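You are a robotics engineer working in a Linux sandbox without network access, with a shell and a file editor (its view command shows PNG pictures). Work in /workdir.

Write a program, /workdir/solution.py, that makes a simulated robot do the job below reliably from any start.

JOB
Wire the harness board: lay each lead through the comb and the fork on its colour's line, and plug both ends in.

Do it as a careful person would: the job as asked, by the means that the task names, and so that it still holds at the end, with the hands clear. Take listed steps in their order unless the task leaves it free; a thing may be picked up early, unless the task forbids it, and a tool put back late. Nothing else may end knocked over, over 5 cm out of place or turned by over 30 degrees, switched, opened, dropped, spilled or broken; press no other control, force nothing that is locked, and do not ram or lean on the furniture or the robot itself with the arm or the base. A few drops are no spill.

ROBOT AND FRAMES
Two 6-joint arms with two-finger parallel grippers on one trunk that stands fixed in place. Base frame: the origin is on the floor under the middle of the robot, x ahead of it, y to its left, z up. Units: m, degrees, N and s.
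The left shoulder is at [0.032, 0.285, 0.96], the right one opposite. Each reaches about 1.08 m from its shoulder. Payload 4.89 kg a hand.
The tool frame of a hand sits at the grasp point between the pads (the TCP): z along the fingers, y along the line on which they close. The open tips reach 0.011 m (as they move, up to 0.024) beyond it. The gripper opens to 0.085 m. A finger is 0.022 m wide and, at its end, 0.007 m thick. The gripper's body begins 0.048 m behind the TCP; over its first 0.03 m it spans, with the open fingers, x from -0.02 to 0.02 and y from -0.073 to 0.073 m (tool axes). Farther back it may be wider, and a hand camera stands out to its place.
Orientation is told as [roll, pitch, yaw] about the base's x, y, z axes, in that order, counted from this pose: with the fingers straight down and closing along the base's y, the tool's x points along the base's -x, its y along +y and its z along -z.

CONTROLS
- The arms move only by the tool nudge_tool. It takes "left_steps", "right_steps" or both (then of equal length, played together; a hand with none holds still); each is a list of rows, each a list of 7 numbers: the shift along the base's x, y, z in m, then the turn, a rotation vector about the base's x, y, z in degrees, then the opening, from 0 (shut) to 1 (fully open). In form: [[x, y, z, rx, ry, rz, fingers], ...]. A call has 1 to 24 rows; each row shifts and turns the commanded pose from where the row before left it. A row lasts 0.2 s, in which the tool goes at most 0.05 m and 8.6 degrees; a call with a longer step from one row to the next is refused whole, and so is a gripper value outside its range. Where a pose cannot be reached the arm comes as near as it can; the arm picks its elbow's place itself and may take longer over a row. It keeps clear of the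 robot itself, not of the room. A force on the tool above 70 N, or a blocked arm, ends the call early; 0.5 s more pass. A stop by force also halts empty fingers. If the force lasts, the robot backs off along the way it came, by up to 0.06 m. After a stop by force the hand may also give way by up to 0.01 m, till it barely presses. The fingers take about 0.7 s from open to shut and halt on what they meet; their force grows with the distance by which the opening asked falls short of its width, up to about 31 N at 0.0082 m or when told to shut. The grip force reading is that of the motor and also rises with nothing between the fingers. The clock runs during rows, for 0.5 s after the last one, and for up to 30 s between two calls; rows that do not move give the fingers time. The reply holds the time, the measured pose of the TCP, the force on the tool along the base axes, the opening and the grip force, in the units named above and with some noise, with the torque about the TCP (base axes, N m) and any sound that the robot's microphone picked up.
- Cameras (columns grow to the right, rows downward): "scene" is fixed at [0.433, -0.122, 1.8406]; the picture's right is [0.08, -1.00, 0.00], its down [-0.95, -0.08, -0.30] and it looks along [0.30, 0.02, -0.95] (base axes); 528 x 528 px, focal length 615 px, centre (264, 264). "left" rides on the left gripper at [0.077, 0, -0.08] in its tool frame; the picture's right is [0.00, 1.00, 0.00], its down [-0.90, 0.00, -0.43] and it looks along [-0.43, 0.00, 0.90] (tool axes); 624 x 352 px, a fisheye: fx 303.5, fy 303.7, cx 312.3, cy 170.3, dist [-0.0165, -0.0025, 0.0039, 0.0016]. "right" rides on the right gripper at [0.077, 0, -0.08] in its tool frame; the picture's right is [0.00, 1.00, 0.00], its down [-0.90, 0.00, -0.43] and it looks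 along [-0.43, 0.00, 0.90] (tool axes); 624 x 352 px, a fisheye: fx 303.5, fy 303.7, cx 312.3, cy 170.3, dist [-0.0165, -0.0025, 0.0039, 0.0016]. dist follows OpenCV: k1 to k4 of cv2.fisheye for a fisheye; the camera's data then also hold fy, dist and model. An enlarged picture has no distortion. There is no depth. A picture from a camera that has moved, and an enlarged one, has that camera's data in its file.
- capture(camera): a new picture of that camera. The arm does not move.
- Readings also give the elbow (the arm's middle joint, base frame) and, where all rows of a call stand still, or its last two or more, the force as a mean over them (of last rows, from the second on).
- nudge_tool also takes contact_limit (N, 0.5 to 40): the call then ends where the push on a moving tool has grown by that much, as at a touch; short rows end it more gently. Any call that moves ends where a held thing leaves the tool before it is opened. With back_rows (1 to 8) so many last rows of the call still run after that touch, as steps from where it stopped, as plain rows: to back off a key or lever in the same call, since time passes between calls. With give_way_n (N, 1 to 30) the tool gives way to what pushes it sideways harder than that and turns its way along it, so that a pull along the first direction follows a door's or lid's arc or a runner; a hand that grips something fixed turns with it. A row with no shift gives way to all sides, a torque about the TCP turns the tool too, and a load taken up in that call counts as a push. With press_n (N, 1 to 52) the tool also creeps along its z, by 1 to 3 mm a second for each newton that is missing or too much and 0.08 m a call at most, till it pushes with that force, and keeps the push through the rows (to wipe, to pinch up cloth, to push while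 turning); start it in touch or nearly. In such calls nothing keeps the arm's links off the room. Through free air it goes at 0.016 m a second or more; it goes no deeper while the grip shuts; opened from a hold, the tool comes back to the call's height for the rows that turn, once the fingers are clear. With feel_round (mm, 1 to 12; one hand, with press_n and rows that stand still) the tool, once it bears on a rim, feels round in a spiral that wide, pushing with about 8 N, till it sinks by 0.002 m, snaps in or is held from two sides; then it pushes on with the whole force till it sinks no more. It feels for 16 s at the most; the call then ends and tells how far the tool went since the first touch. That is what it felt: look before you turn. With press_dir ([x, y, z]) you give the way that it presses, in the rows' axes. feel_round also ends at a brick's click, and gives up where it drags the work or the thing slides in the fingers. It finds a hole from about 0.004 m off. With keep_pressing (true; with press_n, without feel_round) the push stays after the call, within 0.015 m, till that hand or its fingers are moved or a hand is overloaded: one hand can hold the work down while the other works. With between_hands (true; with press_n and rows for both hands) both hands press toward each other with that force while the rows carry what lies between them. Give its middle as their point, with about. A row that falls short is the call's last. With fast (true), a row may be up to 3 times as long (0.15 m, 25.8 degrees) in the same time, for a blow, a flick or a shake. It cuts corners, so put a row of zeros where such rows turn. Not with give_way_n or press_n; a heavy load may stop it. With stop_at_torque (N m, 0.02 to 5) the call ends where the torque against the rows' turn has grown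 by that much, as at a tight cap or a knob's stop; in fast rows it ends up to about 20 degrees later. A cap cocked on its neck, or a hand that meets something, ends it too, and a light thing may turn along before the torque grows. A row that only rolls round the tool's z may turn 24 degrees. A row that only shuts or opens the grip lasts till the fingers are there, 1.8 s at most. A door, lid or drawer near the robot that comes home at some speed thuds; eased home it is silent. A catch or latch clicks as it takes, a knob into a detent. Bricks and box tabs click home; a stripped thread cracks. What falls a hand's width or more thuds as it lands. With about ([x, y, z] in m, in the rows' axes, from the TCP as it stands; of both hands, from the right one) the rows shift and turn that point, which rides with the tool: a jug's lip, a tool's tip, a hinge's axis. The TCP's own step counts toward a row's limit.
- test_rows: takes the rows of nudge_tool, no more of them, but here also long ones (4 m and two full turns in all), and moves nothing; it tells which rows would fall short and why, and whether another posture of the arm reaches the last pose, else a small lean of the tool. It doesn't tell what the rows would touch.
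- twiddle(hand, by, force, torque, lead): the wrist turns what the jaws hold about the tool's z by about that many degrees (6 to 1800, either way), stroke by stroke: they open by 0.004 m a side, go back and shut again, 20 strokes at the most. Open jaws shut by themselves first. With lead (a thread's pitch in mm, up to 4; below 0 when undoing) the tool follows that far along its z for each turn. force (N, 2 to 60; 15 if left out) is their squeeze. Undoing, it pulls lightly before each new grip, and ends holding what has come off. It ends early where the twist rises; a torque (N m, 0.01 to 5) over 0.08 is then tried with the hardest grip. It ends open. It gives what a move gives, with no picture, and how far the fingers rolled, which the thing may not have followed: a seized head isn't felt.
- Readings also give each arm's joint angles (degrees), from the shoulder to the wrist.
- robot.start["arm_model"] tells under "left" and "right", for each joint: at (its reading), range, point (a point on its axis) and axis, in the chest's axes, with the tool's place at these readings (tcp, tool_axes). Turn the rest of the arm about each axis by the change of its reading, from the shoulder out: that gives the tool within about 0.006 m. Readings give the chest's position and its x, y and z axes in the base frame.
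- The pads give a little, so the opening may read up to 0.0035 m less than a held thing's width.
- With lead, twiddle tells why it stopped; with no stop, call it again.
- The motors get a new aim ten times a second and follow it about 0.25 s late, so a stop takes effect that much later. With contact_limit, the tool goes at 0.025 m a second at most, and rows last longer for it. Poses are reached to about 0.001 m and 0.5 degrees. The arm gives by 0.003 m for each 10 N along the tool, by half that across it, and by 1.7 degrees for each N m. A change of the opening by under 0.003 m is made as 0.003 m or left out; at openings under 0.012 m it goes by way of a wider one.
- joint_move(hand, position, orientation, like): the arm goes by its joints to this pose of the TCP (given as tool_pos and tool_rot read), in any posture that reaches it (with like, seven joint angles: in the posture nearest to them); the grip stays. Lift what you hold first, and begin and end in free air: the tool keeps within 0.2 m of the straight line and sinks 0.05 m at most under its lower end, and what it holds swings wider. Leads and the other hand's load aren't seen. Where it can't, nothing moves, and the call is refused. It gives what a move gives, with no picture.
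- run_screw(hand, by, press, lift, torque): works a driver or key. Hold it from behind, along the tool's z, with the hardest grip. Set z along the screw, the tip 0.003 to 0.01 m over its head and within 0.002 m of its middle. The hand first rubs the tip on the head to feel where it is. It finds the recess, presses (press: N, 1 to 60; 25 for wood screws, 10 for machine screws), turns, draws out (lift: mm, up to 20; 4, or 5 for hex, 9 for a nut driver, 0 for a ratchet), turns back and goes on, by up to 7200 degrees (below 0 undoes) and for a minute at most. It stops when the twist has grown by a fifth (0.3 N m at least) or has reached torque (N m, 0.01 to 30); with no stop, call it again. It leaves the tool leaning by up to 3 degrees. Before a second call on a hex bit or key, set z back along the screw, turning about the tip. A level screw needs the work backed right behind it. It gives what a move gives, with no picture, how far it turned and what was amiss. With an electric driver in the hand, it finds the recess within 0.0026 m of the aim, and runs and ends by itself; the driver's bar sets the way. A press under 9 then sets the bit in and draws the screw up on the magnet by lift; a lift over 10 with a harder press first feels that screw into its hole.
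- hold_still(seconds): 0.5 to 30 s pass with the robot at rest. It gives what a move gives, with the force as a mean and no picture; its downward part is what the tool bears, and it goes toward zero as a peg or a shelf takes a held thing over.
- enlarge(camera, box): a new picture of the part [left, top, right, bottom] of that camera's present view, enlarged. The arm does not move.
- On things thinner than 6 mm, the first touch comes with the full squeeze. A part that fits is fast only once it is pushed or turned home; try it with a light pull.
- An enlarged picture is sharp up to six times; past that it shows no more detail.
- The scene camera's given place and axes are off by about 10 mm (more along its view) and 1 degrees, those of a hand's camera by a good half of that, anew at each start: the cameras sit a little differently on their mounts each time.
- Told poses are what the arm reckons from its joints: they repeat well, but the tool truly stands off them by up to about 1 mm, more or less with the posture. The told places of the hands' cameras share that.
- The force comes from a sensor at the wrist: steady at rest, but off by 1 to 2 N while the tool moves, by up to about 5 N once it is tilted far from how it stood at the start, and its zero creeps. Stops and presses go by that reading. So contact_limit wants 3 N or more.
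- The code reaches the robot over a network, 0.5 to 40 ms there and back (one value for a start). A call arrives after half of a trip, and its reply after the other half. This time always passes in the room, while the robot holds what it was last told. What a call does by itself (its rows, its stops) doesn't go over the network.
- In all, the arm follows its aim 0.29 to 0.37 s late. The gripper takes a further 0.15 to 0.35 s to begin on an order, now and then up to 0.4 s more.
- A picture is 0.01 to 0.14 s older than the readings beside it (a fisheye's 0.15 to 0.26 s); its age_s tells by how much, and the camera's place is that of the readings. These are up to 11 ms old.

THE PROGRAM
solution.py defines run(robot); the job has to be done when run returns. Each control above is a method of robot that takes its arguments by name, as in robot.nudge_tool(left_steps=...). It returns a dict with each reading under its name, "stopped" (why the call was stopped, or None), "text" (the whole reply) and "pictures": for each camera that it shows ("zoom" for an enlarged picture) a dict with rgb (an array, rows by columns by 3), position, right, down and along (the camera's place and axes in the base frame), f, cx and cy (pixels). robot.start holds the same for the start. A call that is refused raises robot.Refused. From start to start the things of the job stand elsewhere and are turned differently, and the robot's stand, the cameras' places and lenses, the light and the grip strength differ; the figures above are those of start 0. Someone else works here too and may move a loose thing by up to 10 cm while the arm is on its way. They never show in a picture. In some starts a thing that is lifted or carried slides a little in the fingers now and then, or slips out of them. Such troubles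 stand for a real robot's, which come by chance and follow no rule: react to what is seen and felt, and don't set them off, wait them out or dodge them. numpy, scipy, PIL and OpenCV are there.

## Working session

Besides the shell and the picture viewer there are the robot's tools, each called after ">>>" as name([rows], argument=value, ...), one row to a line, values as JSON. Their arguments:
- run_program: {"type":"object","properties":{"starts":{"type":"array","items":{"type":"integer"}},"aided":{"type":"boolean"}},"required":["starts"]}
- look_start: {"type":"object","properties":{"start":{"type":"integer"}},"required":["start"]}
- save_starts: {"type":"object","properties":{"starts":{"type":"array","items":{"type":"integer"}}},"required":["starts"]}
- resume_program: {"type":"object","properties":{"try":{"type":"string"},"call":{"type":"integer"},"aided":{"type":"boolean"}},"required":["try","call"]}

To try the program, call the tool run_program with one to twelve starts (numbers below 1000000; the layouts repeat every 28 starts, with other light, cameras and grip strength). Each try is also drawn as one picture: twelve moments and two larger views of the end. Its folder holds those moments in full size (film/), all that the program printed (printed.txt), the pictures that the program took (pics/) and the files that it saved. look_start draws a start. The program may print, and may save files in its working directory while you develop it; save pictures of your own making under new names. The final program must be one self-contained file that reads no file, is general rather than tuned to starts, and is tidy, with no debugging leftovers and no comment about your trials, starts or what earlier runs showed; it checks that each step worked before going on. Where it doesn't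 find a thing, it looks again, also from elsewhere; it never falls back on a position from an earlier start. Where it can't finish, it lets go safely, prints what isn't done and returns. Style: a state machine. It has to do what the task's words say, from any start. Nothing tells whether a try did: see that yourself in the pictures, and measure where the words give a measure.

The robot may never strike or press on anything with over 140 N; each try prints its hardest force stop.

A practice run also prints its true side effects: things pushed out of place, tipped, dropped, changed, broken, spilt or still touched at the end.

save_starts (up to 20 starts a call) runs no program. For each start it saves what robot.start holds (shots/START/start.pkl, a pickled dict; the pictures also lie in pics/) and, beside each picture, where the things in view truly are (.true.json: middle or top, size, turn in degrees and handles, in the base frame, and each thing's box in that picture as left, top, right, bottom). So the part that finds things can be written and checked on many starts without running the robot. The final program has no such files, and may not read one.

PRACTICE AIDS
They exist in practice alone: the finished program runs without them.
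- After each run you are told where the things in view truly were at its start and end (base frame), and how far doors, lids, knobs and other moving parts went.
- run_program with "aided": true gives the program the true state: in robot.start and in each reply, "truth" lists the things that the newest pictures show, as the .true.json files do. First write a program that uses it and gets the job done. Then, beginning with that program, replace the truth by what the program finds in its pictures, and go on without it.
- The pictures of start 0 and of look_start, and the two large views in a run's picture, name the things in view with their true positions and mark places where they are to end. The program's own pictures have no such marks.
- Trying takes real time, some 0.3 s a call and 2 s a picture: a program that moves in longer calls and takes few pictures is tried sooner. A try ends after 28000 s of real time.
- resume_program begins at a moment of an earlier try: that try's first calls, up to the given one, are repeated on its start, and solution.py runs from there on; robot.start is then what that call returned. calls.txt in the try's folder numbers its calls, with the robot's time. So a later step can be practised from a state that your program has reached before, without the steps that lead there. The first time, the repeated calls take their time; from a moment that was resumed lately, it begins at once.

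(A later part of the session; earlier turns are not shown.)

```bash
cd /workdir; cat src/e_handling.py; cat dev/hook.py; cat dev/mk.sh; cat dev/s.sh dev/c.sh
```

```text
# --------------------------------------------------------------------------
# Ways to take a plug, a cord or the chart, and to put them down
# --------------------------------------------------------------------------

GRIP_AXES = np.array([[0.0, -1.0, 0.0], [-1.0, 0.0, 0.0], [0.0, 0.0, -1.0]])
GRASP_GAP = 25 * MM
CORD_GAP, COLLAR_GAP = 18 * MM, 15 * MM
OPEN_FINGERTIP, WIDE_FINGERTIP = 22.8 * MM, 11 * MM
MAX_LEAN = 56.0
APPROACH = 16 * MM
HOVER = 85 * MM
HANDS_APART = 0.26
NEAREST_X = -140 * MM
DRAW_STROKE = 10 * MM


def grasps(plug):
    """Tool poses that take a plug by its flanks so that it can be plugged in, if it lies on a wide face."""
    if abs(plug.R[2, 0]) > math.sin(math.radians(16)):
        return []
    flat = flat_plug(plug.p, bearing(plug.R[:, 1]))
    pitch = math.degrees(math.asin(plug.R[2, 1]))
    return [flat @ Pose(R=turn(tilt * EX)) @ Pose(mm(-ahead, aside, depth), GRIP_AXES).inv()
            for tilt in ([0.0] if abs(pitch) < 6 else [pitch, pitch / 2])
            for depth in (17.8, 21.0) for ahead in (4, 6.5, 2) for aside in (0, 1.5, -1.5)]


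def pinches(plug):
    """(tool pose, width held) of the ways to pick a plug up however it lies.

    Lengthwise, the fingertips rest on the nose and the boot and nip the body's ends;
    that needs no room beside the plug and lets the hand lean far.
    """
    across = min((0, 2), key=lambda axis: abs(plug.R[2, axis]))
    ends = np.vstack([NOSE_CORNERS, BOOT_CORNERS]) @ plug.R.T
    ways = []
    for lean, aside, axis, sign in itertools.product(range(-49, 50, 7), mm(0, 4, -4, 7, -7), (1, across), (1, -1)):
        y = sign * plug.R[:, axis]
        z = turn(lean * y) @ unit(y * y[2] - EZ)
        R = np.column_stack([np.cross(y, z), y, z])
        short = (ends @ -z).max() if axis == 1 else 0.0
        cost = abs(lean) + abs(aside) / MM + abs(yaw_and_lean(R)[0]) / 30
        ways.append((cost, Pose(plug.p - (short + OPEN_FINGERTIP) * z + aside * R[:, 0], R), 2 * BODY_HALF[axis]))
    return [way[1:] for way in sorted(ways, key=lambda way: way[0])]


def collars(plug):
    """Tool poses that take a plug by its boot; a pull on the cord then bears on the fingers' sides, not on their grip."""
    flat = flat_plug(plug.p, bearing(plug.R[:, 1]))
    for lean, roll, flip in itertools.product((0, 10, 20, 30), (0, 8, -8, 16, -16), (0, 180)):
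        corner = -(BODY_HALF[1] + 2 * MM + 2 * BODY_HALF[2] * math.tan(math.radians(lean))) * EY
        tips = Pose(R=turn(roll * EY)) @ Pose(corner - (BODY_HALF[2] - MM) * EZ, turn(-lean * EX))
        tool = flat @ tips @ Pose((0.0, -FINGER_SECTIONS[0, 1], FINGERTIP), turn(flip * EZ) @ GRIP_AXES)
        yield backed(tool, (ground_z(plug.p) + MM - tool(hand_points(COLLAR_GAP))[:, 2].min()) / -tool.R[2, 2])


def squared(held):
    """A plug's pose in the tool frame once the pads have squared it up and centred it."""
    axis = held.R[:, np.abs(held.R[1]).argmax()]
    return Pose(held.p * (1, 0, 1), turn(np.degrees(np.cross(axis * np.sign(axis[1]), EY))) @ held.R)


def releases(spot):
    """Poses on the ground from which a plug comes to lie flat on the spot."""
    for roll in (0, 180, 22, -22, 158, -158):
        plug = spot @ Pose(R=turn(roll * EY))
        yield plug.shifted((ground_z(spot.p) - plug(BODY_CORNERS)[:, 2].min()) * EZ)


def backed(tool, distance):
    return tool @ Pose(-distance * EZ)


def astride(side, hook, height, lean):
    """A tool pose (chart frame) with the open fingers astride one edge of the panel and the outer pad on it.

    The hand is turned inward by the hook angle, which brings that pad behind the panel.
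    """
    edge = np.array([height * math.tan(math.radians(CHART_LEAN)), SIDE[side] * CHART_HALF, height])
    R = turn(-SIDE[side] * hook * EZ) @ attitude(0, -lean * EY)
    return Pose(edge - R @ (0.0, SIDE[side] * FULL_GAP / 2, WIDE_FINGERTIP - (12 + hook / 3) * MM), R)


def ajar(tool, side):
    """A pose astride the chart's edge, with the pad a little off it."""
    return tool @ Pose(SIDE[side] * 12 * MM * EY)


def swung(chart, side):
    """Where the chart comes to stand when its corner on this side is drawn up to the board."""
    pivot = chart(-0.41 * SIDE[side] * CHART_HALF * EY)
    for angle in range(30):
        turned = Pose(pivot, turn(SIDE[side] * angle * EZ)) @ chart.shifted(-pivot)
        if turned(SIDE[side] * CHART_HALF * EY)[0] < BOARD_HALF[0] + 19 * MM:
            break
    return turned


class Room:
    """What one hand can do with one plug among the things on the bench."""

    def __init__(self, rig, hand, relief):
        self.rig, self.hand, self.relief = rig, hand, relief

    def allows(self, tool, gap, spare_reach=5 * MM, spare_height=0.3 * MM):
        yaw, lean = yaw_and_lean(tool.R)
        return (abs(yaw) <= MAX_YAW and length(lean) <= MAX_LEAN
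                and min(self.rig.slack(self.hand, pose) for pose in (tool, backed(tool, 0.05))) > spare_reach
                and self.rig.forearm_height(self.hand, tool) > PIN_HEIGHT
                and self.relief.clearance(tool(hand_points(gap))) > spare_height)

    def lookout(self, plug, swing):
        """A pose over the plug from which the camera sees it, from its cord's side unless swung round."""
        yaw = np.clip(bearing(plug.R[:, 1]), -MAX_YAW, MAX_YAW)
        yaw += swing if abs(yaw + swing) <= MAX_YAW else -2 * swing
        for height in HOVER + mm(0, 30, 60, 100, 150):
            tool = self.rig.within_reach(self.hand, Pose(plug.p + height * EZ, attitude(yaw)), plug.p)
            if self.relief.clearance(tool(hand_points(GRASP_GAP))) > 12 * MM:
                return tool
        raise Trouble("there is no room to look at a plug")

    def grasp(self, plug):
        return next((tool for tool in grasps(plug) if self.allows(tool, GRASP_GAP)), None)

    def holds(self, plug):
        """The ways to pick the plug up that have room, else those that only graze something."""
        ways = pinches(plug)
        for spare in mm(0.3, -2):
            free = [(tool, width) for tool, width in ways if self.allows(tool, width + 6 * MM, spare_height=spare)]
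            if free:
                break
        return free

    def cord_holds(self, cord):
        """Tool poses that take a cord where it lies, from near its first point on."""
        for index in range(16, len(cord) - 16, 4):
            heading = bearing(cord[index + 6] - cord[index - 6])
            for yaw in sorted((heading, heading - math.copysign(180, heading)), key=abs):
                tool = Pose(level(cord[index]) + (ground_z(cord[index]) + FINGERTIP) * EZ, attitude(yaw))
                if all(self.allows(tool, gap) for gap in (CORD_GAP, CORD_GAP / 2, 0.0)):
                    yield tool

    def chart_holds(self, charts, side, hooks, spare_reach=2 * MM):
        """The tool poses astride the chart's edge at each of its places, or None."""
        for hook, lean, height in itertools.product(hooks, (35, 45, 50), mm(50, 65, 80)):
            tools = [chart @ astride(side, hook, height, lean) for chart in charts]
            if all(self.allows(ajar(tool, side).shifted(-8 * MM * EZ), FULL_GAP, spare_reach) for tool in tools):
                return tools
        return None

    def suits(self, spot):
        """Whether a plug could be let go of here and grasped again."""
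        gaps = GRASP_GAP + (mm(8, 24) if spot.p[2] > 0 else mm(8))
        return self.relief.bare(spot) and all(self.allows(grasps(spot)[0], gap, 15 * MM) for gap in gaps)

    def spots(self, plug, partner, cord_length, tethered, change):
        """Places where the plug would lie ready to be grasped, at least a change away, the handiest first.

        The partner is the lead's other plug; unless it is tethered, the cord may drag it.
        """
        usual = 90 * SIDE[self.hand]
        present = bearing(plug.R[:, 1])
        x, y = np.meshgrid(np.arange(NEAREST_X, 0.26, 6 * MM), np.arange(-0.46, 0.46, 12 * MM))
        points = np.column_stack([x.ravel(), y.ravel(), np.zeros(x.size)])
        points[:, 2] = ground_z(points) + BODY_HALF[2]
        ranked = []
        for heading in (present, usual, 0):
            boots = points + flat_plug(np.zeros(3), heading)(BOOT_END)
            slack = cord_length - np.linalg.norm(boots - partner(BOOT_END), axis=1)
            away = np.linalg.norm(points - plug.p, axis=1) + 0.4 * MM * abs(heading - present)
            cost = (away + 1.5 * np.maximum(0, 12 * MM - slack) + 25 * MM * (points[:, 2] > 0)
                    + 0.3 * MM * abs(heading - usual))
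            fair = slack > 50 * MM if tethered else (points[:, 1] - partner.p[1]) * SIDE[self.hand] > HANDS_APART + 0.02
            fair &= away >= change
            ranked += [(price, point, heading) for price, point in zip(cost[fair], points[fair])]
        spots = (flat_plug(point, heading) for _, point, heading in sorted(ranked, key=lambda entry: entry[0]))
        return itertools.islice(filter(self.suits, spots), 60)

    def way_to(self, spot, tool, plug, width):
        """Poses that carry the plug, held by this tool pose, over to the spot and down; or None."""
        held = tool.inv() @ plug
        points = np.vstack([hand_points(width), held(PLUG_CORNERS)])
        for release in releases(spot):
            down = release @ held.inv()
            sunk = ground_z(spot.p) + 0.5 * MM - down(hand_points(width + 8 * MM))[:, 2].min()
            down = down.shifted(np.clip(sunk, 0.0, 5 * MM) * EZ)
            if not self.allows(down, width + 8 * MM):
                continue
            for lift in mm(20, 40, 60, 80, 110):
                a, b = (backed(pose, APPROACH).shifted((lift - APPROACH) * EZ) for pose in (tool, down))
                over = [between(a, b, share) for share in np.linspace(0, 1, 4 + int(length(b.p - a.p) / 0.01))]
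                if all(self.relief.clearance(pose(points)) > 8 * MM and self.rig.slack(self.hand, pose) > 0
                       for pose in over):
                    return [backed(tool, APPROACH), a, b, backed(down, APPROACH), down]
        return None

    def way_by_cord(self, spot, tool, plug):
        """Poses that draw the plug back by its cord, dangle it over to the spot and lower it; or None."""
        down = tool.shifted(spot.p - plug.p)
        down.p[2] = ground_z(down.p) + FINGERTIP + 8 * MM
        if length(spot.p - plug.p) < 40 * MM or not self.allows(down, CORD_GAP):
            return None
        back = tool.shifted(25 * MM * (unit(level(tool.p - plug.p)) + EZ))
        return [back] + [self.rig.within_reach(self.hand, pose.shifted(0.1 * EZ)) for pose in (back, down)] + [down]

    def draw(self, plug, other_tool):
        """A tool pose that collars the plug and a way to draw it outward beside the other, open hand; or None."""
        fence = KDTree(other_tool(hand_points(FULL_GAP)))
        holds = [tool for tool in collars(plug) if self.allows(tool, COLLAR_GAP)]
        for lean, tool, x in itertools.product((0, 12, 24), holds, BOARD_HALF[0] + mm(10, 20, 32)):
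            way = self.way_out(tool, lean, x)
            if len(way) > 8 and all(fence.query(pose(hand_points(COLLAR_GAP)))[0].min() > 10 * MM
                                    and self.allows(pose, COLLAR_GAP) for pose in way):
                return tool, way
        return None

    def way_out(self, tool, lean, x):
        """Poses, a stroke apart, that lift a collared plug, leaned outward at first, and draw it out along a line at x."""
        outward = SIDE[self.hand] * EY
        first = Pose(tool.p + 10 * MM * EZ, turn(lean * np.cross(EZ, outward)) @ tool.R)
        later = Pose((x, tool.p[1], TABLE_Z + FINGERTIP + 22 * MM), attitude(math.copysign(90, yaw_and_lean(tool.R)[0])))
        return [self.rig.within_reach(self.hand, between(first, later, np.clip(travel / 0.07 - 0.2, 0, 1)).shifted(travel * outward))
                for travel in np.arange(0.0, min(0.28, BENCH_AREA[1][1] - 0.12 - abs(tool.p[1])), DRAW_STROKE)]


import pickle as _pk, time as _time, traceback as _tb, glob as _glob, os as _os
np.set_printoptions(precision=1,suppress=True,linewidth=200)
def six(P): return P.six()*[1e3,1e3,1e3,1,1,1]
_out=open('out.txt','w'); _print=print
def note(*a): _print(*a,file=_out,flush=True)
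def print(*a): _print(*a); note('!!',*a)
class Rec:
    def __init__(s, robot, n=0):
        s._r=robot; s.start=robot.start; s.Refused=robot.Refused; s.n=n; s.clock=0; _os.makedirs('log',exist_ok=True)
    def __getattr__(s, name):
        f=getattr(s._r,name)
        def g(**kw):
            r=f(**kw); s.n+=1; s.clock=r.get('clock',s.clock)
            if name=='nudge_tool' and (r['stopped'] or r.get('heard')): note('     n%d'%s.n,(r['stopped'] or '')[:90],'|',r.get('heard'))
            return r
        return g
STATES=['find_board','calibrate','survey','look','relocate','grasp','carry','plug_junction','lay_comb','lay_fork','lay_slack','plug_holder','inspect','recover','unplug','unsnag','tug','draw_out','slide_chart','fetch','lay_out']
def vdump(v): return (v.picture,v.camera.six(),v.fingers)
def vload(t): return View(t[0],Pose.of(t[1]),t[2])
_enl=Rig.zoom
def _enlarge(s,name,point,width):
    v=_enl(s,name,point,width); v.n=s.robot.n
    _pk.dump((name,vdump(v),{h:s.tool(h).six() for h in HANDS}),open('log/v%03d.pkl'%v.n,'wb')); return v
Rig.zoom=_enlarge
_Bench=Bench.__init__
def _bench(s,views,seated):
    _Bench(s,views,seated); s.src=([_os.path.abspath('log/v%03d.pkl'%v.n) for v in views],{l.name:sorted(e) for l,e in seated.items()})
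    note('   bench',{l.name:([np.r_[p.p[:2]*1e3,bearing(p.R[:,1])].round().astype(int).tolist() for p in s.plugs[l]],round(float(s.burden(l)),1)) for l in LINES if s.plugs[l]},'chart',s.chart and six(s.chart)[[0,1,5]],[l.name for l in LINES if s.snag(l)])
Bench.__init__=_bench
def _enc(x):
    if isinstance(x,Pose): return ('P',x.six())
    if isinstance(x,Line): return ('L',x.name)
    if isinstance(x,Bench): return ('B',x.src)
    if isinstance(x,View): return ('V',vdump(x))
    if isinstance(x,collections.Counter): return ('C',[(_enc(k),v) for k,v in x.items()])
    if isinstance(x,dict): return ('D',[(_enc(k),_enc(v)) for k,v in x.items()])
    if isinstance(x,set): return ('S',[_enc(k) for k in x])
    if isinstance(x,list): return ('A',[_enc(k) for k in x])
    if isinstance(x,tuple): return ('T',[_enc(k) for k in x])
    return ('R',x)
def _dec(t):
    k,x=t; L={l.name:l for l in LINES}
    if k=='P': return Pose.of(x)
    if k=='L': return L[x]
    if k=='V': return vload(x)
    if k=='B':
        b=Bench.__new__(Bench); _Bench(b,[vload(_pk.load(open(f,'rb'))[1]) for f in x[0]],{L[n]:set(e) for n,e in x[1].items()}); b.src=x; return b
    if k=='C': return collections.Counter({_dec(a):b for a,b in x})
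    if k=='D': return {_dec(a):_dec(b) for a,b in x}
    if k=='S': return {_dec(a) for a in x}
    if k=='A': return [_dec(a) for a in x]
    if k=='T': return tuple(_dec(a) for a in x)
    return x
RIGKEYS=('board','scene_error','mount_error','aim','opening','lens_on_tool')
def _wrap_state(name):
    f=getattr(Wiring,name)
    def g(s,*a):
        n=s.rig.robot.n; note('== n%d t%.0f %s %s'%(n,s.rig.robot.clock,name,s.line.name if s.line else ''))
        _pk.dump((name,_enc({k:v for k,v in s.__dict__.items() if k!='rig' and (isinstance(v,Pose) or not callable(v))}),_enc({k:getattr(s.rig,k) for k in RIGKEYS}),s.start_file),open('log/s%03d.pkl'%n,'wb'))
        if sum(s.setbacks.values())>=ABORT or s.rig.robot.clock>TMAX or STOP(name,s): note('ABORT'); raise Abort()
        return f(s,*a)
    setattr(Wiring,name,g)
def _spy(owner,name,fmt):
    f=owner[name] if isinstance(owner,dict) else getattr(owner,name)
    def g(*a,**k):
        r=f(*a,**k); note('    ',name,fmt(r,*a)); return r
    if isinstance(owner,dict): owner[name]=g
    else: setattr(owner,name,g)
_spy(globals(),'best_plug_fit',lambda r,v,c,st,sg,tool=None:'n%d %s share %.2f'%(v.n,six(r[0]) if tool is None else six(Pose((0,0,0),GRIP_AXES).inv()@tool.inv()@r[0]),r[1]))
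_spy(globals(),'cord_offset',lambda r,v,c,g,h:'n%d ch%d y%.0f %s'%(v.n,c,g[1]*1e3,None if r is None else round(r*1e3,1)))
_spy(globals(),'solve_mounts',lambda r,b,s:'%d shots %s worst %.1f'%(len(s),six(r[0]),r[2]))
_mv=Rig.move
def _move(s,paths,gaps=None,**k):
    r=_mv(s,paths,gaps,**k)
    if r and 'fell short' in r: note('      TEXT',s.reading['text'][:400])
    if VERBOSE: note('       mv n%d'%s.robot.n,*['%s %s err %s F %s gap %.1f'%(h[0],s.tool(h).p*1e3,(s.tool(h).p-paths[h][-1].p)*1e3,s.force(h),s.gap(h)*1e3) for h in paths])
    return r
Rig.move=_move
_note=Wiring.note
def _wnote(s,setback):
    if isinstance(setback,Exception) and not isinstance(setback,Trouble): note('!! UNEXPECTED',_tb.format_exc())
    _note(s,setback)
Wiring.note=_wnote
class Abort(BaseException): pass
ABORT=3; TMAX=700; STOP=lambda name,w: False
VERBOSE=True; RESUME=None; MAIN=None
def run(robot):
    for name in STATES:
        if hasattr(Wiring,name): _wrap_state(name)
    try:
        if RESUME:
            name,st,rg,sf=_pk.load(open('/workdir/runs/%s/log/s%03d.pkl'%RESUME[:2],'rb')); name=RESUME[2] if len(RESUME)>2 else name
            robot=Rec(robot,RESUME[1]); first=_pk.load(open(sf,'rb')); robot.start={**first,**{k:v for k,v in robot.start.items() if k!='pictures'}}
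            w=Wiring(robot); w.__dict__.update(_dec(st)); w.rig.__dict__.update(_dec(rg)); w.start_file=sf
            w.find_board,real=(lambda: (w.__dict__.pop('find_board'),getattr(w,name))[1]),None
        else:
            robot=Rec(robot); w=Wiring(robot); w.start_file=_os.path.abspath('log/start.pkl'); _pk.dump(robot.start,open(w.start_file,'wb'))
        MAIN(w) if MAIN else w.run()
        note('end n%d t%.0f cpu %.0f'%(robot.n,robot.clock,_time.process_time()))
    except Abort: pass
    except Exception:
        note(_tb.format_exc()); raise

def snap(rig,tag,cams=('left','right')):
    for c in cams:
        pic=rig.robot.capture(camera=c)['pictures'][c]
        cv2.imwrite('snap_%03d_%s_%s.png'%(rig.robot.n,tag,c),pic['rgb'][...,::-1])
#!/bin/bash
cd /workdir; cat src/*.py dev/hook.py > solution.py; for x in "$@"; do if [ -f "$x" ]; then cat "$x" >> solution.py; else echo "$x" >> solution.py; fi; done; python3 -m py_compile solution.py && python3 -m pyflakes solution.py 2>/dev/null | head
#!/bin/bash
# compact log of runs
for d in /workdir/runs/$1/; do echo "#### $(basename $d)"; grep -v '  mv n\|solve_mounts\|best_plug_fit\|force on the tool changed' $d/out.txt | awk '/cord_offset/{printf " %s:%s", $2,$5; next} /^==/{printf "%s%s %s %s", ($4=="survey"?"\n":" | "), $2,$3,$4; if($4=="look")printf " %s",$5; next} /bench/{next} /\| snap/{next} {printf "\n%s\n",$0}' | cut -c1-900; echo; done
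# compact: c.sh RUN
grep -E "^== |^!!|bench" runs/$1/out.txt | grep -vE "^==.* (lay_|plug_j|plug_h|carry|grasp)" | sed 's/^== //; s/ t[0-9]* / /' | awk '{ if ($1=="bench") {sub(/ *bench /,""); gsub(/[, ]+/," "); gsub(/\047/,""); print} else printf "%s| ", $0 }' | cut -c1-${2:-400}
```

```bash
cd /workdir; bash dev/mk.sh "ABORT=14" "TMAX=760"
```

```text
(no output)
```

>>> run_program(starts=[31,87,3,59,227,117,5,229,108,109,110,111])

```text
start 31: the program ran to its end; ended at 764 s after 471 calls; force stops 0; side effects: hb red lead b is still touched; picture: runs/055_start31/film.png
truly, at the start (base frame, m): sensor lead middle [1.022, 0.003, 0.745]; lead plug middle [1.082, 0.236, 0.747], turned -10.0 degrees; lead plug middle [0.979, -0.231, 0.747], turned -176.0 degrees; sensor lead middle [1.013, -0.065, 0.743]; lead plug middle [1.008, 0.214, 0.747], turned -7.0 degrees; lead plug middle [1.016, -0.342, 0.747], turned 162.0 degrees; sensor lead middle [0.963, -0.082, 0.743]; lead plug middle [0.953, 0.2, 0.747], turned 2.0 degrees; lead plug middle [0.973, -0.364, 0.747], turned -178.0 degrees; sensor lead middle [0.719, -0.122, 0.743]; lead plug middle [0.724, 0.123, 0.747], turned -1.0 degrees; lead plug middle [0.713, -0.366, 0.747], turned 179.0 degrees
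truly, at the end (base frame, m): sensor lead middle [0.887, -0.026, 0.773]; lead plug middle [0.888, 0.192, 0.771], turned 0.0 degrees; lead plug middle [0.896, -0.202, 0.772], turned -180.0 degrees; sensor lead middle [0.858, -0.053, 0.757]; lead plug middle [0.851, -0.302, 0.771], turned 180.0 degrees; lead plug middle [0.848, 0.192, 0.771], turned 0.0 degrees; sensor lead middle [0.817, -0.074, 0.758]; lead plug middle [0.805, -0.302, 0.771], turned 179.0 degrees; lead plug middle [0.808, 0.191, 0.771], turned 0.0 degrees; sensor lead middle [0.771, -0.031, 0.758]; lead plug middle [0.768, 0.192, 0.771], turned 0.0 degrees; lead plug middle [0.76, -0.227, 0.771], turned -180.0 degrees; wiring chart middle [1.168, -0.085, 0.873], turned -78.0 degrees
yellow: a plug has slipped out of the fingers
red: the cord has not come out of the chart's foot
red: the cord has come out of a slot

start 87: the program ran to its end; ended at 664 s after 441 calls; force stops 0; side effects: none; picture: runs/055_start87/film.png
truly, at the start (base frame, m): sensor lead middle [1.022, 0.003, 0.745]; lead plug middle [1.082, 0.236, 0.747], turned -10.0 degrees; lead plug middle [0.979, -0.231, 0.747], turned -176.0 degrees; sensor lead middle [1.013, -0.065, 0.743]; lead plug middle [1.008, 0.214, 0.747], turned -7.0 degrees; lead plug middle [1.016, -0.342, 0.747], turned 162.0 degrees; sensor lead middle [0.963, -0.082, 0.743]; lead plug middle [0.953, 0.2, 0.747], turned 2.0 degrees; lead plug middle [0.973, -0.364, 0.747], turned -178.0 degrees; sensor lead middle [0.719, -0.122, 0.743]; lead plug middle [0.724, 0.123, 0.747], turned -1.0 degrees; lead plug middle [0.713, -0.366, 0.747], turned 179.0 degrees
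truly, at the end (base frame, m): sensor lead middle [0.882, -0.03, 0.762]; lead plug middle [0.888, 0.192, 0.772], turned 0.0 degrees; lead plug middle [0.896, -0.227, 0.772], turned 180.0 degrees; sensor lead middle [0.847, -0.071, 0.757]; lead plug middle [0.851, -0.302, 0.772], turned 180.0 degrees; lead plug middle [0.848, 0.192, 0.772], turned 0.0 degrees; sensor lead middle [0.814, -0.07, 0.758]; lead plug middle [0.808, 0.192, 0.772], turned 0.0 degrees; lead plug middle [0.805, -0.302, 0.772], turned 180.0 degrees; sensor lead middle [0.77, -0.031, 0.758]; lead plug middle [0.768, 0.192, 0.772], turned 0.0 degrees; lead plug middle [0.76, -0.227, 0.772], turned -180.0 degrees
red: the cord has not come out of the chart's foot
All four leads are wired.

start 3: the program ran to its end; ended at 782 s after 595 calls; force stops 0; side effects: none; picture: runs/055_start3/film.png
truly, at the start (base frame, m): sensor lead middle [1.022, 0.003, 0.745]; lead plug middle [1.082, 0.236, 0.747], turned -10.0 degrees; lead plug middle [0.979, -0.231, 0.747], turned -176.0 degrees; sensor lead middle [1.013, -0.065, 0.743]; lead plug middle [1.008, 0.214, 0.747], turned -7.0 degrees; lead plug middle [1.016, -0.342, 0.747], turned 162.0 degrees; sensor lead middle [0.963, -0.082, 0.743]; lead plug middle [0.953, 0.2, 0.747], turned 2.0 degrees; lead plug middle [0.973, -0.364, 0.747], turned -178.0 degrees; sensor lead middle [0.719, -0.122, 0.743]; lead plug middle [0.724, 0.123, 0.747], turned -1.0 degrees; lead plug middle [0.713, -0.366, 0.747], turned 179.0 degrees
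truly, at the end (base frame, m): sensor lead middle [0.96, 0.216, 0.743]; lead plug middle [0.952, 0.453, 0.747], turned -1.0 degrees; lead plug middle [0.933, -0.022, 0.747], turned 174.0 degrees; sensor lead middle [0.848, -0.071, 0.757]; lead plug middle [0.851, -0.302, 0.771], turned 180.0 degrees; lead plug middle [0.848, 0.192, 0.772], turned 0.0 degrees; sensor lead middle [0.814, -0.07, 0.758]; lead plug middle [0.808, 0.192, 0.772], turned 0.0 degrees; lead plug middle [0.805, -0.302, 0.771], turned 180.0 degrees; sensor lead middle [0.77, -0.031, 0.758]; lead plug middle [0.768, 0.192, 0.772], turned 0.0 degrees; lead plug middle [0.76, -0.227, 0.771], turned -180.0 degrees; wiring chart middle [1.096, -0.129, 0.873], turned -73.0 degrees; wire coil middle [1.22, 0.52, 0.753], turned -25.0 degrees
red: a plug does not stay where it is put
red: a cord lies where it cannot be taken
red: a plug does not stay where it is put
red: a cord lies where it cannot be taken
red: a plug does not stay where it is put
red: a cord lies where it cannot be taken
red: the cord has not come out of the chart's foot

start 59: the program ran to its end; ended at 717 s after 477 calls; force stops 0; side effects: none; picture: runs/055_start59/film.png
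truly, at the start (base frame, m): sensor lead middle [1.022, 0.003, 0.745]; lead plug middle [1.082, 0.236, 0.747], turned -10.0 degrees; lead plug middle [0.979, -0.231, 0.747], turned -176.0 degrees; sensor lead middle [1.013, -0.065, 0.743]; lead plug middle [1.008, 0.214, 0.747], turned -7.0 degrees; lead plug middle [1.016, -0.342, 0.747], turned 162.0 degrees; sensor lead middle [0.963, -0.082, 0.743]; lead plug middle [0.953, 0.2, 0.747], turned 2.0 degrees; lead plug middle [0.973, -0.364, 0.747], turned -178.0 degrees; sensor lead middle [0.719, -0.122, 0.743]; lead plug middle [0.724, 0.123, 0.747], turned -1.0 degrees; lead plug middle [0.713, -0.366, 0.747], turned 179.0 degrees
truly, at the end (base frame, m): sensor lead middle [0.884, -0.03, 0.761]; lead plug middle [0.888, 0.192, 0.772], turned -1.0 degrees; lead plug middle [0.896, -0.227, 0.771], turned 179.0 degrees; sensor lead middle [0.847, -0.071, 0.757]; lead plug middle [0.851, -0.302, 0.772], turned 180.0 degrees; lead plug middle [0.848, 0.192, 0.772], turned 0.0 degrees; sensor lead middle [0.814, -0.07, 0.758]; lead plug middle [0.808, 0.192, 0.772], turned 0.0 degrees; lead plug middle [0.805, -0.302, 0.772], turned 180.0 degrees; sensor lead middle [0.77, -0.031, 0.758]; lead plug middle [0.768, 0.192, 0.772], turned 0.0 degrees; lead plug middle [0.76, -0.227, 0.771], turned -180.0 degrees
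red: the cord has not come out of the chart's foot
All four leads are wired.

start 227: the program ran to its end; ended at 762 s after 612 calls; force stops 0; side effects: none; picture: runs/055_start227/film.png
truly, at the start (base frame, m): sensor lead middle [1.022, 0.003, 0.745]; lead plug middle [1.082, 0.236, 0.747], turned -10.0 degrees; lead plug middle [0.979, -0.231, 0.747], turned -176.0 degrees; sensor lead middle [1.013, -0.065, 0.743]; lead plug middle [1.008, 0.214, 0.747], turned -7.0 degrees; lead plug middle [1.016, -0.342, 0.747], turned 162.0 degrees; sensor lead middle [0.963, -0.082, 0.743]; lead plug middle [0.953, 0.2, 0.747], turned 2.0 degrees; lead plug middle [0.973, -0.364, 0.747], turned -178.0 degrees; sensor lead middle [0.719, -0.122, 0.743]; lead plug middle [0.724, 0.123, 0.747], turned -1.0 degrees; lead plug middle [0.713, -0.366, 0.747], turned 179.0 degrees
truly, at the end (base frame, m): sensor lead middle [0.968, -0.109, 0.746]; lead plug middle [0.967, 0.126, 0.747], turned -1.0 degrees; lead plug middle [0.959, -0.348, 0.747], turned 180.0 degrees; sensor lead middle [0.861, -0.052, 0.758]; lead plug middle [0.851, -0.302, 0.772], turned -180.0 degrees; lead plug middle [0.848, 0.192, 0.772], turned -1.0 degrees; sensor lead middle [0.813, -0.07, 0.759]; lead plug middle [0.808, 0.192, 0.772], turned 1.0 degrees; lead plug middle [0.805, -0.302, 0.772], turned 180.0 degrees; sensor lead middle [0.772, -0.029, 0.771]; lead plug middle [0.768, 0.192, 0.772], turned 0.0 degrees; lead plug middle [0.76, -0.227, 0.772], turned -180.0 degrees
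red: a plug does not stay where it is put
red: a cord lies where it cannot be taken
red: a plug does not stay where it is put
red: a cord lies where it cannot be taken
red: a plug does not stay where it is put
red: a cord lies where it cannot be taken
red: a plug does not stay where it is put
red: a cord lies where it cannot be taken

start 117: the program ran to its end; ended at 481 s after 354 calls; force stops 0; side effects: none; picture: runs/055_start117/film.png
truly, at the start (base frame, m): sensor lead middle [0.943, -0.073, 0.743]; lead plug middle [0.942, 0.172, 0.747], turned 0.0 degrees; lead plug middle [0.944, -0.317, 0.747], turned -180.0 degrees; sensor lead middle [1.002, -0.056, 0.745]; lead plug middle [0.98, 0.225, 0.747], turned 5.0 degrees; lead plug middle [1.028, -0.335, 0.748], turned 178.0 degrees; sensor lead middle [0.898, 0.052, 0.743]; lead plug middle [0.878, 0.333, 0.747], turned 4.0 degrees; lead plug middle [0.918, -0.23, 0.747], turned -176.0 degrees; sensor lead middle [0.652, 0.053, 0.743]; lead plug middle [0.653, 0.298, 0.747], turned 0.0 degrees; lead plug middle [0.651, -0.191, 0.747], turned 180.0 degrees
truly, at the end (base frame, m): sensor lead middle [0.834, -0.031, 0.758]; lead plug middle [0.838, 0.192, 0.771], turned -1.0 degrees; lead plug middle [0.846, -0.227, 0.771], turned 180.0 degrees; sensor lead middle [0.795, -0.078, 0.759]; lead plug middle [0.798, 0.192, 0.772], turned 0.0 degrees; lead plug middle [0.801, -0.302, 0.771], turned 180.0 degrees; sensor lead middle [0.772, -0.073, 0.758]; lead plug middle [0.758, 0.192, 0.771], turned 0.0 degrees; lead plug middle [0.755, -0.302, 0.771], turned 179.0 degrees; sensor lead middle [0.721, -0.031, 0.758]; lead plug middle [0.718, 0.192, 0.772], turned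 0.0 degrees; lead plug middle [0.71, -0.227, 0.771], turned 180.0 degrees
All four leads are wired.

start 5: the program ran to its end; ended at 480 s after 348 calls; force stops 0; side effects: none; picture: runs/055_start5/film.png
truly, at the start (base frame, m): sensor lead middle [0.943, -0.073, 0.743]; lead plug middle [0.942, 0.171, 0.747], turned 0.0 degrees; lead plug middle [0.944, -0.318, 0.747], turned -180.0 degrees; sensor lead middle [1.002, -0.056, 0.745]; lead plug middle [0.98, 0.225, 0.747], turned 5.0 degrees; lead plug middle [1.028, -0.335, 0.748], turned 178.0 degrees; sensor lead middle [0.898, 0.051, 0.743]; lead plug middle [0.878, 0.333, 0.747], turned 4.0 degrees; lead plug middle [0.918, -0.23, 0.747], turned -176.0 degrees; sensor lead middle [0.652, 0.053, 0.743]; lead plug middle [0.653, 0.298, 0.747], turned 0.0 degrees; lead plug middle [0.651, -0.191, 0.747], turned 180.0 degrees
truly, at the end (base frame, m): sensor lead middle [0.833, -0.032, 0.759]; lead plug middle [0.838, 0.191, 0.772], turned -1.0 degrees; lead plug middle [0.846, -0.227, 0.772], turned 180.0 degrees; sensor lead middle [0.799, -0.075, 0.76]; lead plug middle [0.798, 0.192, 0.772], turned 0.0 degrees; lead plug middle [0.801, -0.302, 0.771], turned 180.0 degrees; sensor lead middle [0.773, -0.074, 0.758]; lead plug middle [0.758, 0.192, 0.772], turned 0.0 degrees; lead plug middle [0.755, -0.302, 0.772], turned 179.0 degrees; sensor lead middle [0.721, -0.031, 0.758]; lead plug middle [0.718, 0.192, 0.772], turned 0.0 degrees; lead plug middle [0.71, -0.227, 0.772], turned -180.0 degrees
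All four leads are wired.

start 229: the program ran to its end; ended at 786 s after 529 calls; force stops 0; side effects: hb blue lead b is still touched; picture: runs/055_start229/film.png
truly, at the start (base frame, m): sensor lead middle [0.943, -0.073, 0.743]; lead plug middle [0.942, 0.171, 0.747], turned 0.0 degrees; lead plug middle [0.944, -0.318, 0.747], turned -180.0 degrees; sensor lead middle [1.002, -0.056, 0.745]; lead plug middle [0.98, 0.225, 0.747], turned 5.0 degrees; lead plug middle [1.028, -0.335, 0.748], turned 178.0 degrees; sensor lead middle [0.898, 0.051, 0.743]; lead plug middle [0.878, 0.333, 0.747], turned 4.0 degrees; lead plug middle [0.918, -0.23, 0.747], turned -176.0 degrees; sensor lead middle [0.652, 0.053, 0.743]; lead plug middle [0.653, 0.298, 0.747], turned 0.0 degrees; lead plug middle [0.651, -0.191, 0.747], turned 180.0 degrees
truly, at the end (base frame, m): sensor lead middle [0.833, -0.031, 0.758]; lead plug middle [0.838, 0.192, 0.772], turned -1.0 degrees; lead plug middle [0.846, -0.227, 0.771], turned 179.0 degrees; sensor lead middle [0.8, -0.059, 0.773]; lead plug middle [0.798, 0.192, 0.771], turned -1.0 degrees; lead plug middle [0.801, -0.278, 0.773], turned -180.0 degrees; sensor lead middle [0.772, -0.074, 0.757]; lead plug middle [0.758, 0.192, 0.771], turned 0.0 degrees; lead plug middle [0.755, -0.302, 0.771], turned 179.0 degrees; sensor lead middle [0.721, -0.031, 0.758]; lead plug middle [0.718, 0.192, 0.771], turned 0.0 degrees; lead plug middle [0.71, -0.227, 0.771], turned 180.0 degrees; wiring chart middle [1.128, -0.039, 0.873], turned -107.0 degrees
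blue: the cord has not come out of the chart's foot
blue: the cord has not come out of the chart's foot
blue: the cord has come out of a slot
while freeing the right hand: stopped in row 6 (right hand): the force on the tool changed by as much as was asked; the commanded pose now lies on the row's line, as far along as the tool got
blue: the cord has come out of a slot

start 108: the program ran to its end; ended at 442 s after 318 calls; force stops 0; side effects: none; picture: runs/055_start108/film.png
truly, at the start (base frame, m): sensor lead middle [0.993, -0.05, 0.743]; lead plug middle [0.993, 0.194, 0.747], turned 0.0 degrees; lead plug middle [0.993, -0.295, 0.747], turned 180.0 degrees; sensor lead middle [1.06, -0.083, 0.743]; lead plug middle [1.075, 0.199, 0.747], turned -3.0 degrees; lead plug middle [1.044, -0.364, 0.747], turned 177.0 degrees; sensor lead middle [0.958, -0.124, 0.743]; lead plug middle [0.955, 0.158, 0.747], turned 0.0 degrees; lead plug middle [0.96, -0.406, 0.747], turned -180.0 degrees; sensor lead middle [0.705, -0.049, 0.743]; lead plug middle [0.707, 0.195, 0.747], turned -1.0 degrees; lead plug middle [0.702, -0.294, 0.747], turned 179.0 degrees
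truly, at the end (base frame, m): sensor lead middle [0.879, -0.03, 0.758]; lead plug middle [0.888, 0.192, 0.772], turned 0.0 degrees; lead plug middle [0.896, -0.227, 0.772], turned 180.0 degrees; sensor lead middle [0.842, -0.07, 0.759]; lead plug middle [0.848, 0.192, 0.772], turned 0.0 degrees; lead plug middle [0.851, -0.302, 0.772], turned 180.0 degrees; sensor lead middle [0.814, -0.07, 0.758]; lead plug middle [0.808, 0.192, 0.772], turned 0.0 degrees; lead plug middle [0.805, -0.302, 0.772], turned 180.0 degrees; sensor lead middle [0.77, -0.031, 0.758]; lead plug middle [0.768, 0.192, 0.772], turned 0.0 degrees; lead plug middle [0.76, -0.227, 0.772], turned 180.0 degrees
All four leads are wired.

start 109: the program ran to its end; ended at 436 s after 335 calls; force stops 0; side effects: none; picture: runs/055_start109/film.png
truly, at the start (base frame, m): sensor lead middle [0.959, -0.159, 0.745]; lead plug middle [0.942, 0.082, 0.747], turned -10.0 degrees; lead plug middle [0.996, -0.4, 0.747], turned -179.0 degrees; sensor lead middle [0.99, -0.113, 0.745]; lead plug middle [1.034, 0.158, 0.747], turned 2.0 degrees; lead plug middle [0.929, -0.382, 0.747], turned 179.0 degrees; sensor lead middle [0.972, -0.045, 0.743]; lead plug middle [0.99, 0.236, 0.747], turned -3.0 degrees; lead plug middle [0.966, -0.325, 0.747], turned -179.0 degrees; sensor lead middle [0.716, 0.054, 0.743]; lead plug middle [0.715, 0.298, 0.747], turned 0.0 degrees; lead plug middle [0.717, -0.191, 0.747], turned -180.0 degrees
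truly, at the end (base frame, m): sensor lead middle [0.88, -0.03, 0.758]; lead plug middle [0.888, 0.192, 0.771], turned 0.0 degrees; lead plug middle [0.896, -0.227, 0.772], turned 180.0 degrees; sensor lead middle [0.834, -0.072, 0.758]; lead plug middle [0.848, 0.191, 0.771], turned 1.0 degrees; lead plug middle [0.851, -0.302, 0.771], turned -180.0 degrees; sensor lead middle [0.819, -0.075, 0.76]; lead plug middle [0.808, 0.192, 0.772], turned 0.0 degrees; lead plug middle [0.805, -0.302, 0.771], turned 180.0 degrees; sensor lead middle [0.771, -0.031, 0.758]; lead plug middle [0.768, 0.192, 0.771], turned 1.0 degrees; lead plug middle [0.76, -0.227, 0.771], turned 180.0 degrees
All four leads are wired.

start 110: the program ran to its end; ended at 396 s after 302 calls; force stops 0; side effects: none; picture: runs/055_start110/film.png
truly, at the start (base frame, m): sensor lead middle [0.98, 0.158, 0.744]; lead plug middle [1.033, 0.396, 0.747], turned -10.0 degrees; lead plug middle [0.931, -0.081, 0.747], turned 169.0 degrees; sensor lead middle [1.026, 0.149, 0.743]; lead plug middle [0.962, 0.421, 0.747], turned 6.0 degrees; lead plug middle [1.081, -0.127, 0.747], turned -168.0 degrees; sensor lead middle [0.911, 0.054, 0.743]; lead plug middle [0.915, 0.336, 0.747], turned -1.0 degrees; lead plug middle [0.905, -0.228, 0.747], turned 179.0 degrees; sensor lead middle [0.652, 0.009, 0.743]; lead plug middle [0.637, 0.253, 0.747], turned 3.0 degrees; lead plug middle [0.665, -0.235, 0.747], turned -177.0 degrees
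truly, at the end (base frame, m): sensor lead middle [0.829, 0.12, 0.758]; lead plug middle [0.838, 0.342, 0.772], turned 0.0 degrees; lead plug middle [0.846, -0.077, 0.771], turned 180.0 degrees; sensor lead middle [0.792, 0.08, 0.758]; lead plug middle [0.798, 0.342, 0.772], turned 0.0 degrees; lead plug middle [0.801, -0.152, 0.772], turned 180.0 degrees; sensor lead middle [0.764, 0.08, 0.758]; lead plug middle [0.758, 0.342, 0.772], turned 0.0 degrees; lead plug middle [0.755, -0.152, 0.771], turned 180.0 degrees; sensor lead middle [0.72, 0.119, 0.758]; lead plug middle [0.718, 0.342, 0.772], turned 0.0 degrees; lead plug middle [0.71, -0.077, 0.771], turned 180.0 degrees
All four leads are wired.

start 111: the program ran to its end; ended at 358 s after 267 calls; force stops 0; side effects: none; picture: runs/055_start111/film.png
truly, at the start (base frame, m): sensor lead middle [0.943, 0.0, 0.743]; lead plug middle [0.943, 0.244, 0.747], turned 0.0 degrees; lead plug middle [0.943, -0.245, 0.747], turned 180.0 degrees; sensor lead middle [0.997, 0.067, 0.743]; lead plug middle [0.991, 0.349, 0.747], turned 1.0 degrees; lead plug middle [1.002, -0.215, 0.747], turned -179.0 degrees; sensor lead middle [0.908, -0.061, 0.743]; lead plug middle [0.886, 0.22, 0.747], turned 4.0 degrees; lead plug middle [0.928, -0.342, 0.747], turned -176.0 degrees; sensor lead middle [0.653, 0.095, 0.743]; lead plug middle [0.674, 0.338, 0.747], turned -5.0 degrees; lead plug middle [0.632, -0.149, 0.747], turned 175.0 degrees
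truly, at the end (base frame, m): sensor lead middle [0.833, 0.019, 0.758]; lead plug middle [0.838, 0.242, 0.771], turned -1.0 degrees; lead plug middle [0.846, -0.177, 0.771], turned 180.0 degrees; sensor lead middle [0.776, -0.007, 0.76]; lead plug middle [0.798, 0.242, 0.771], turned 0.0 degrees; lead plug middle [0.801, -0.252, 0.771], turned 180.0 degrees; sensor lead middle [0.771, -0.024, 0.757]; lead plug middle [0.758, 0.241, 0.771], turned 0.0 degrees; lead plug middle [0.755, -0.252, 0.771], turned 179.0 degrees; sensor lead middle [0.721, 0.019, 0.758]; lead plug middle [0.718, 0.242, 0.771], turned 1.0 degrees; lead plug middle [0.71, -0.177, 0.771], turned -180.0 degrees
All four leads are wired.
```

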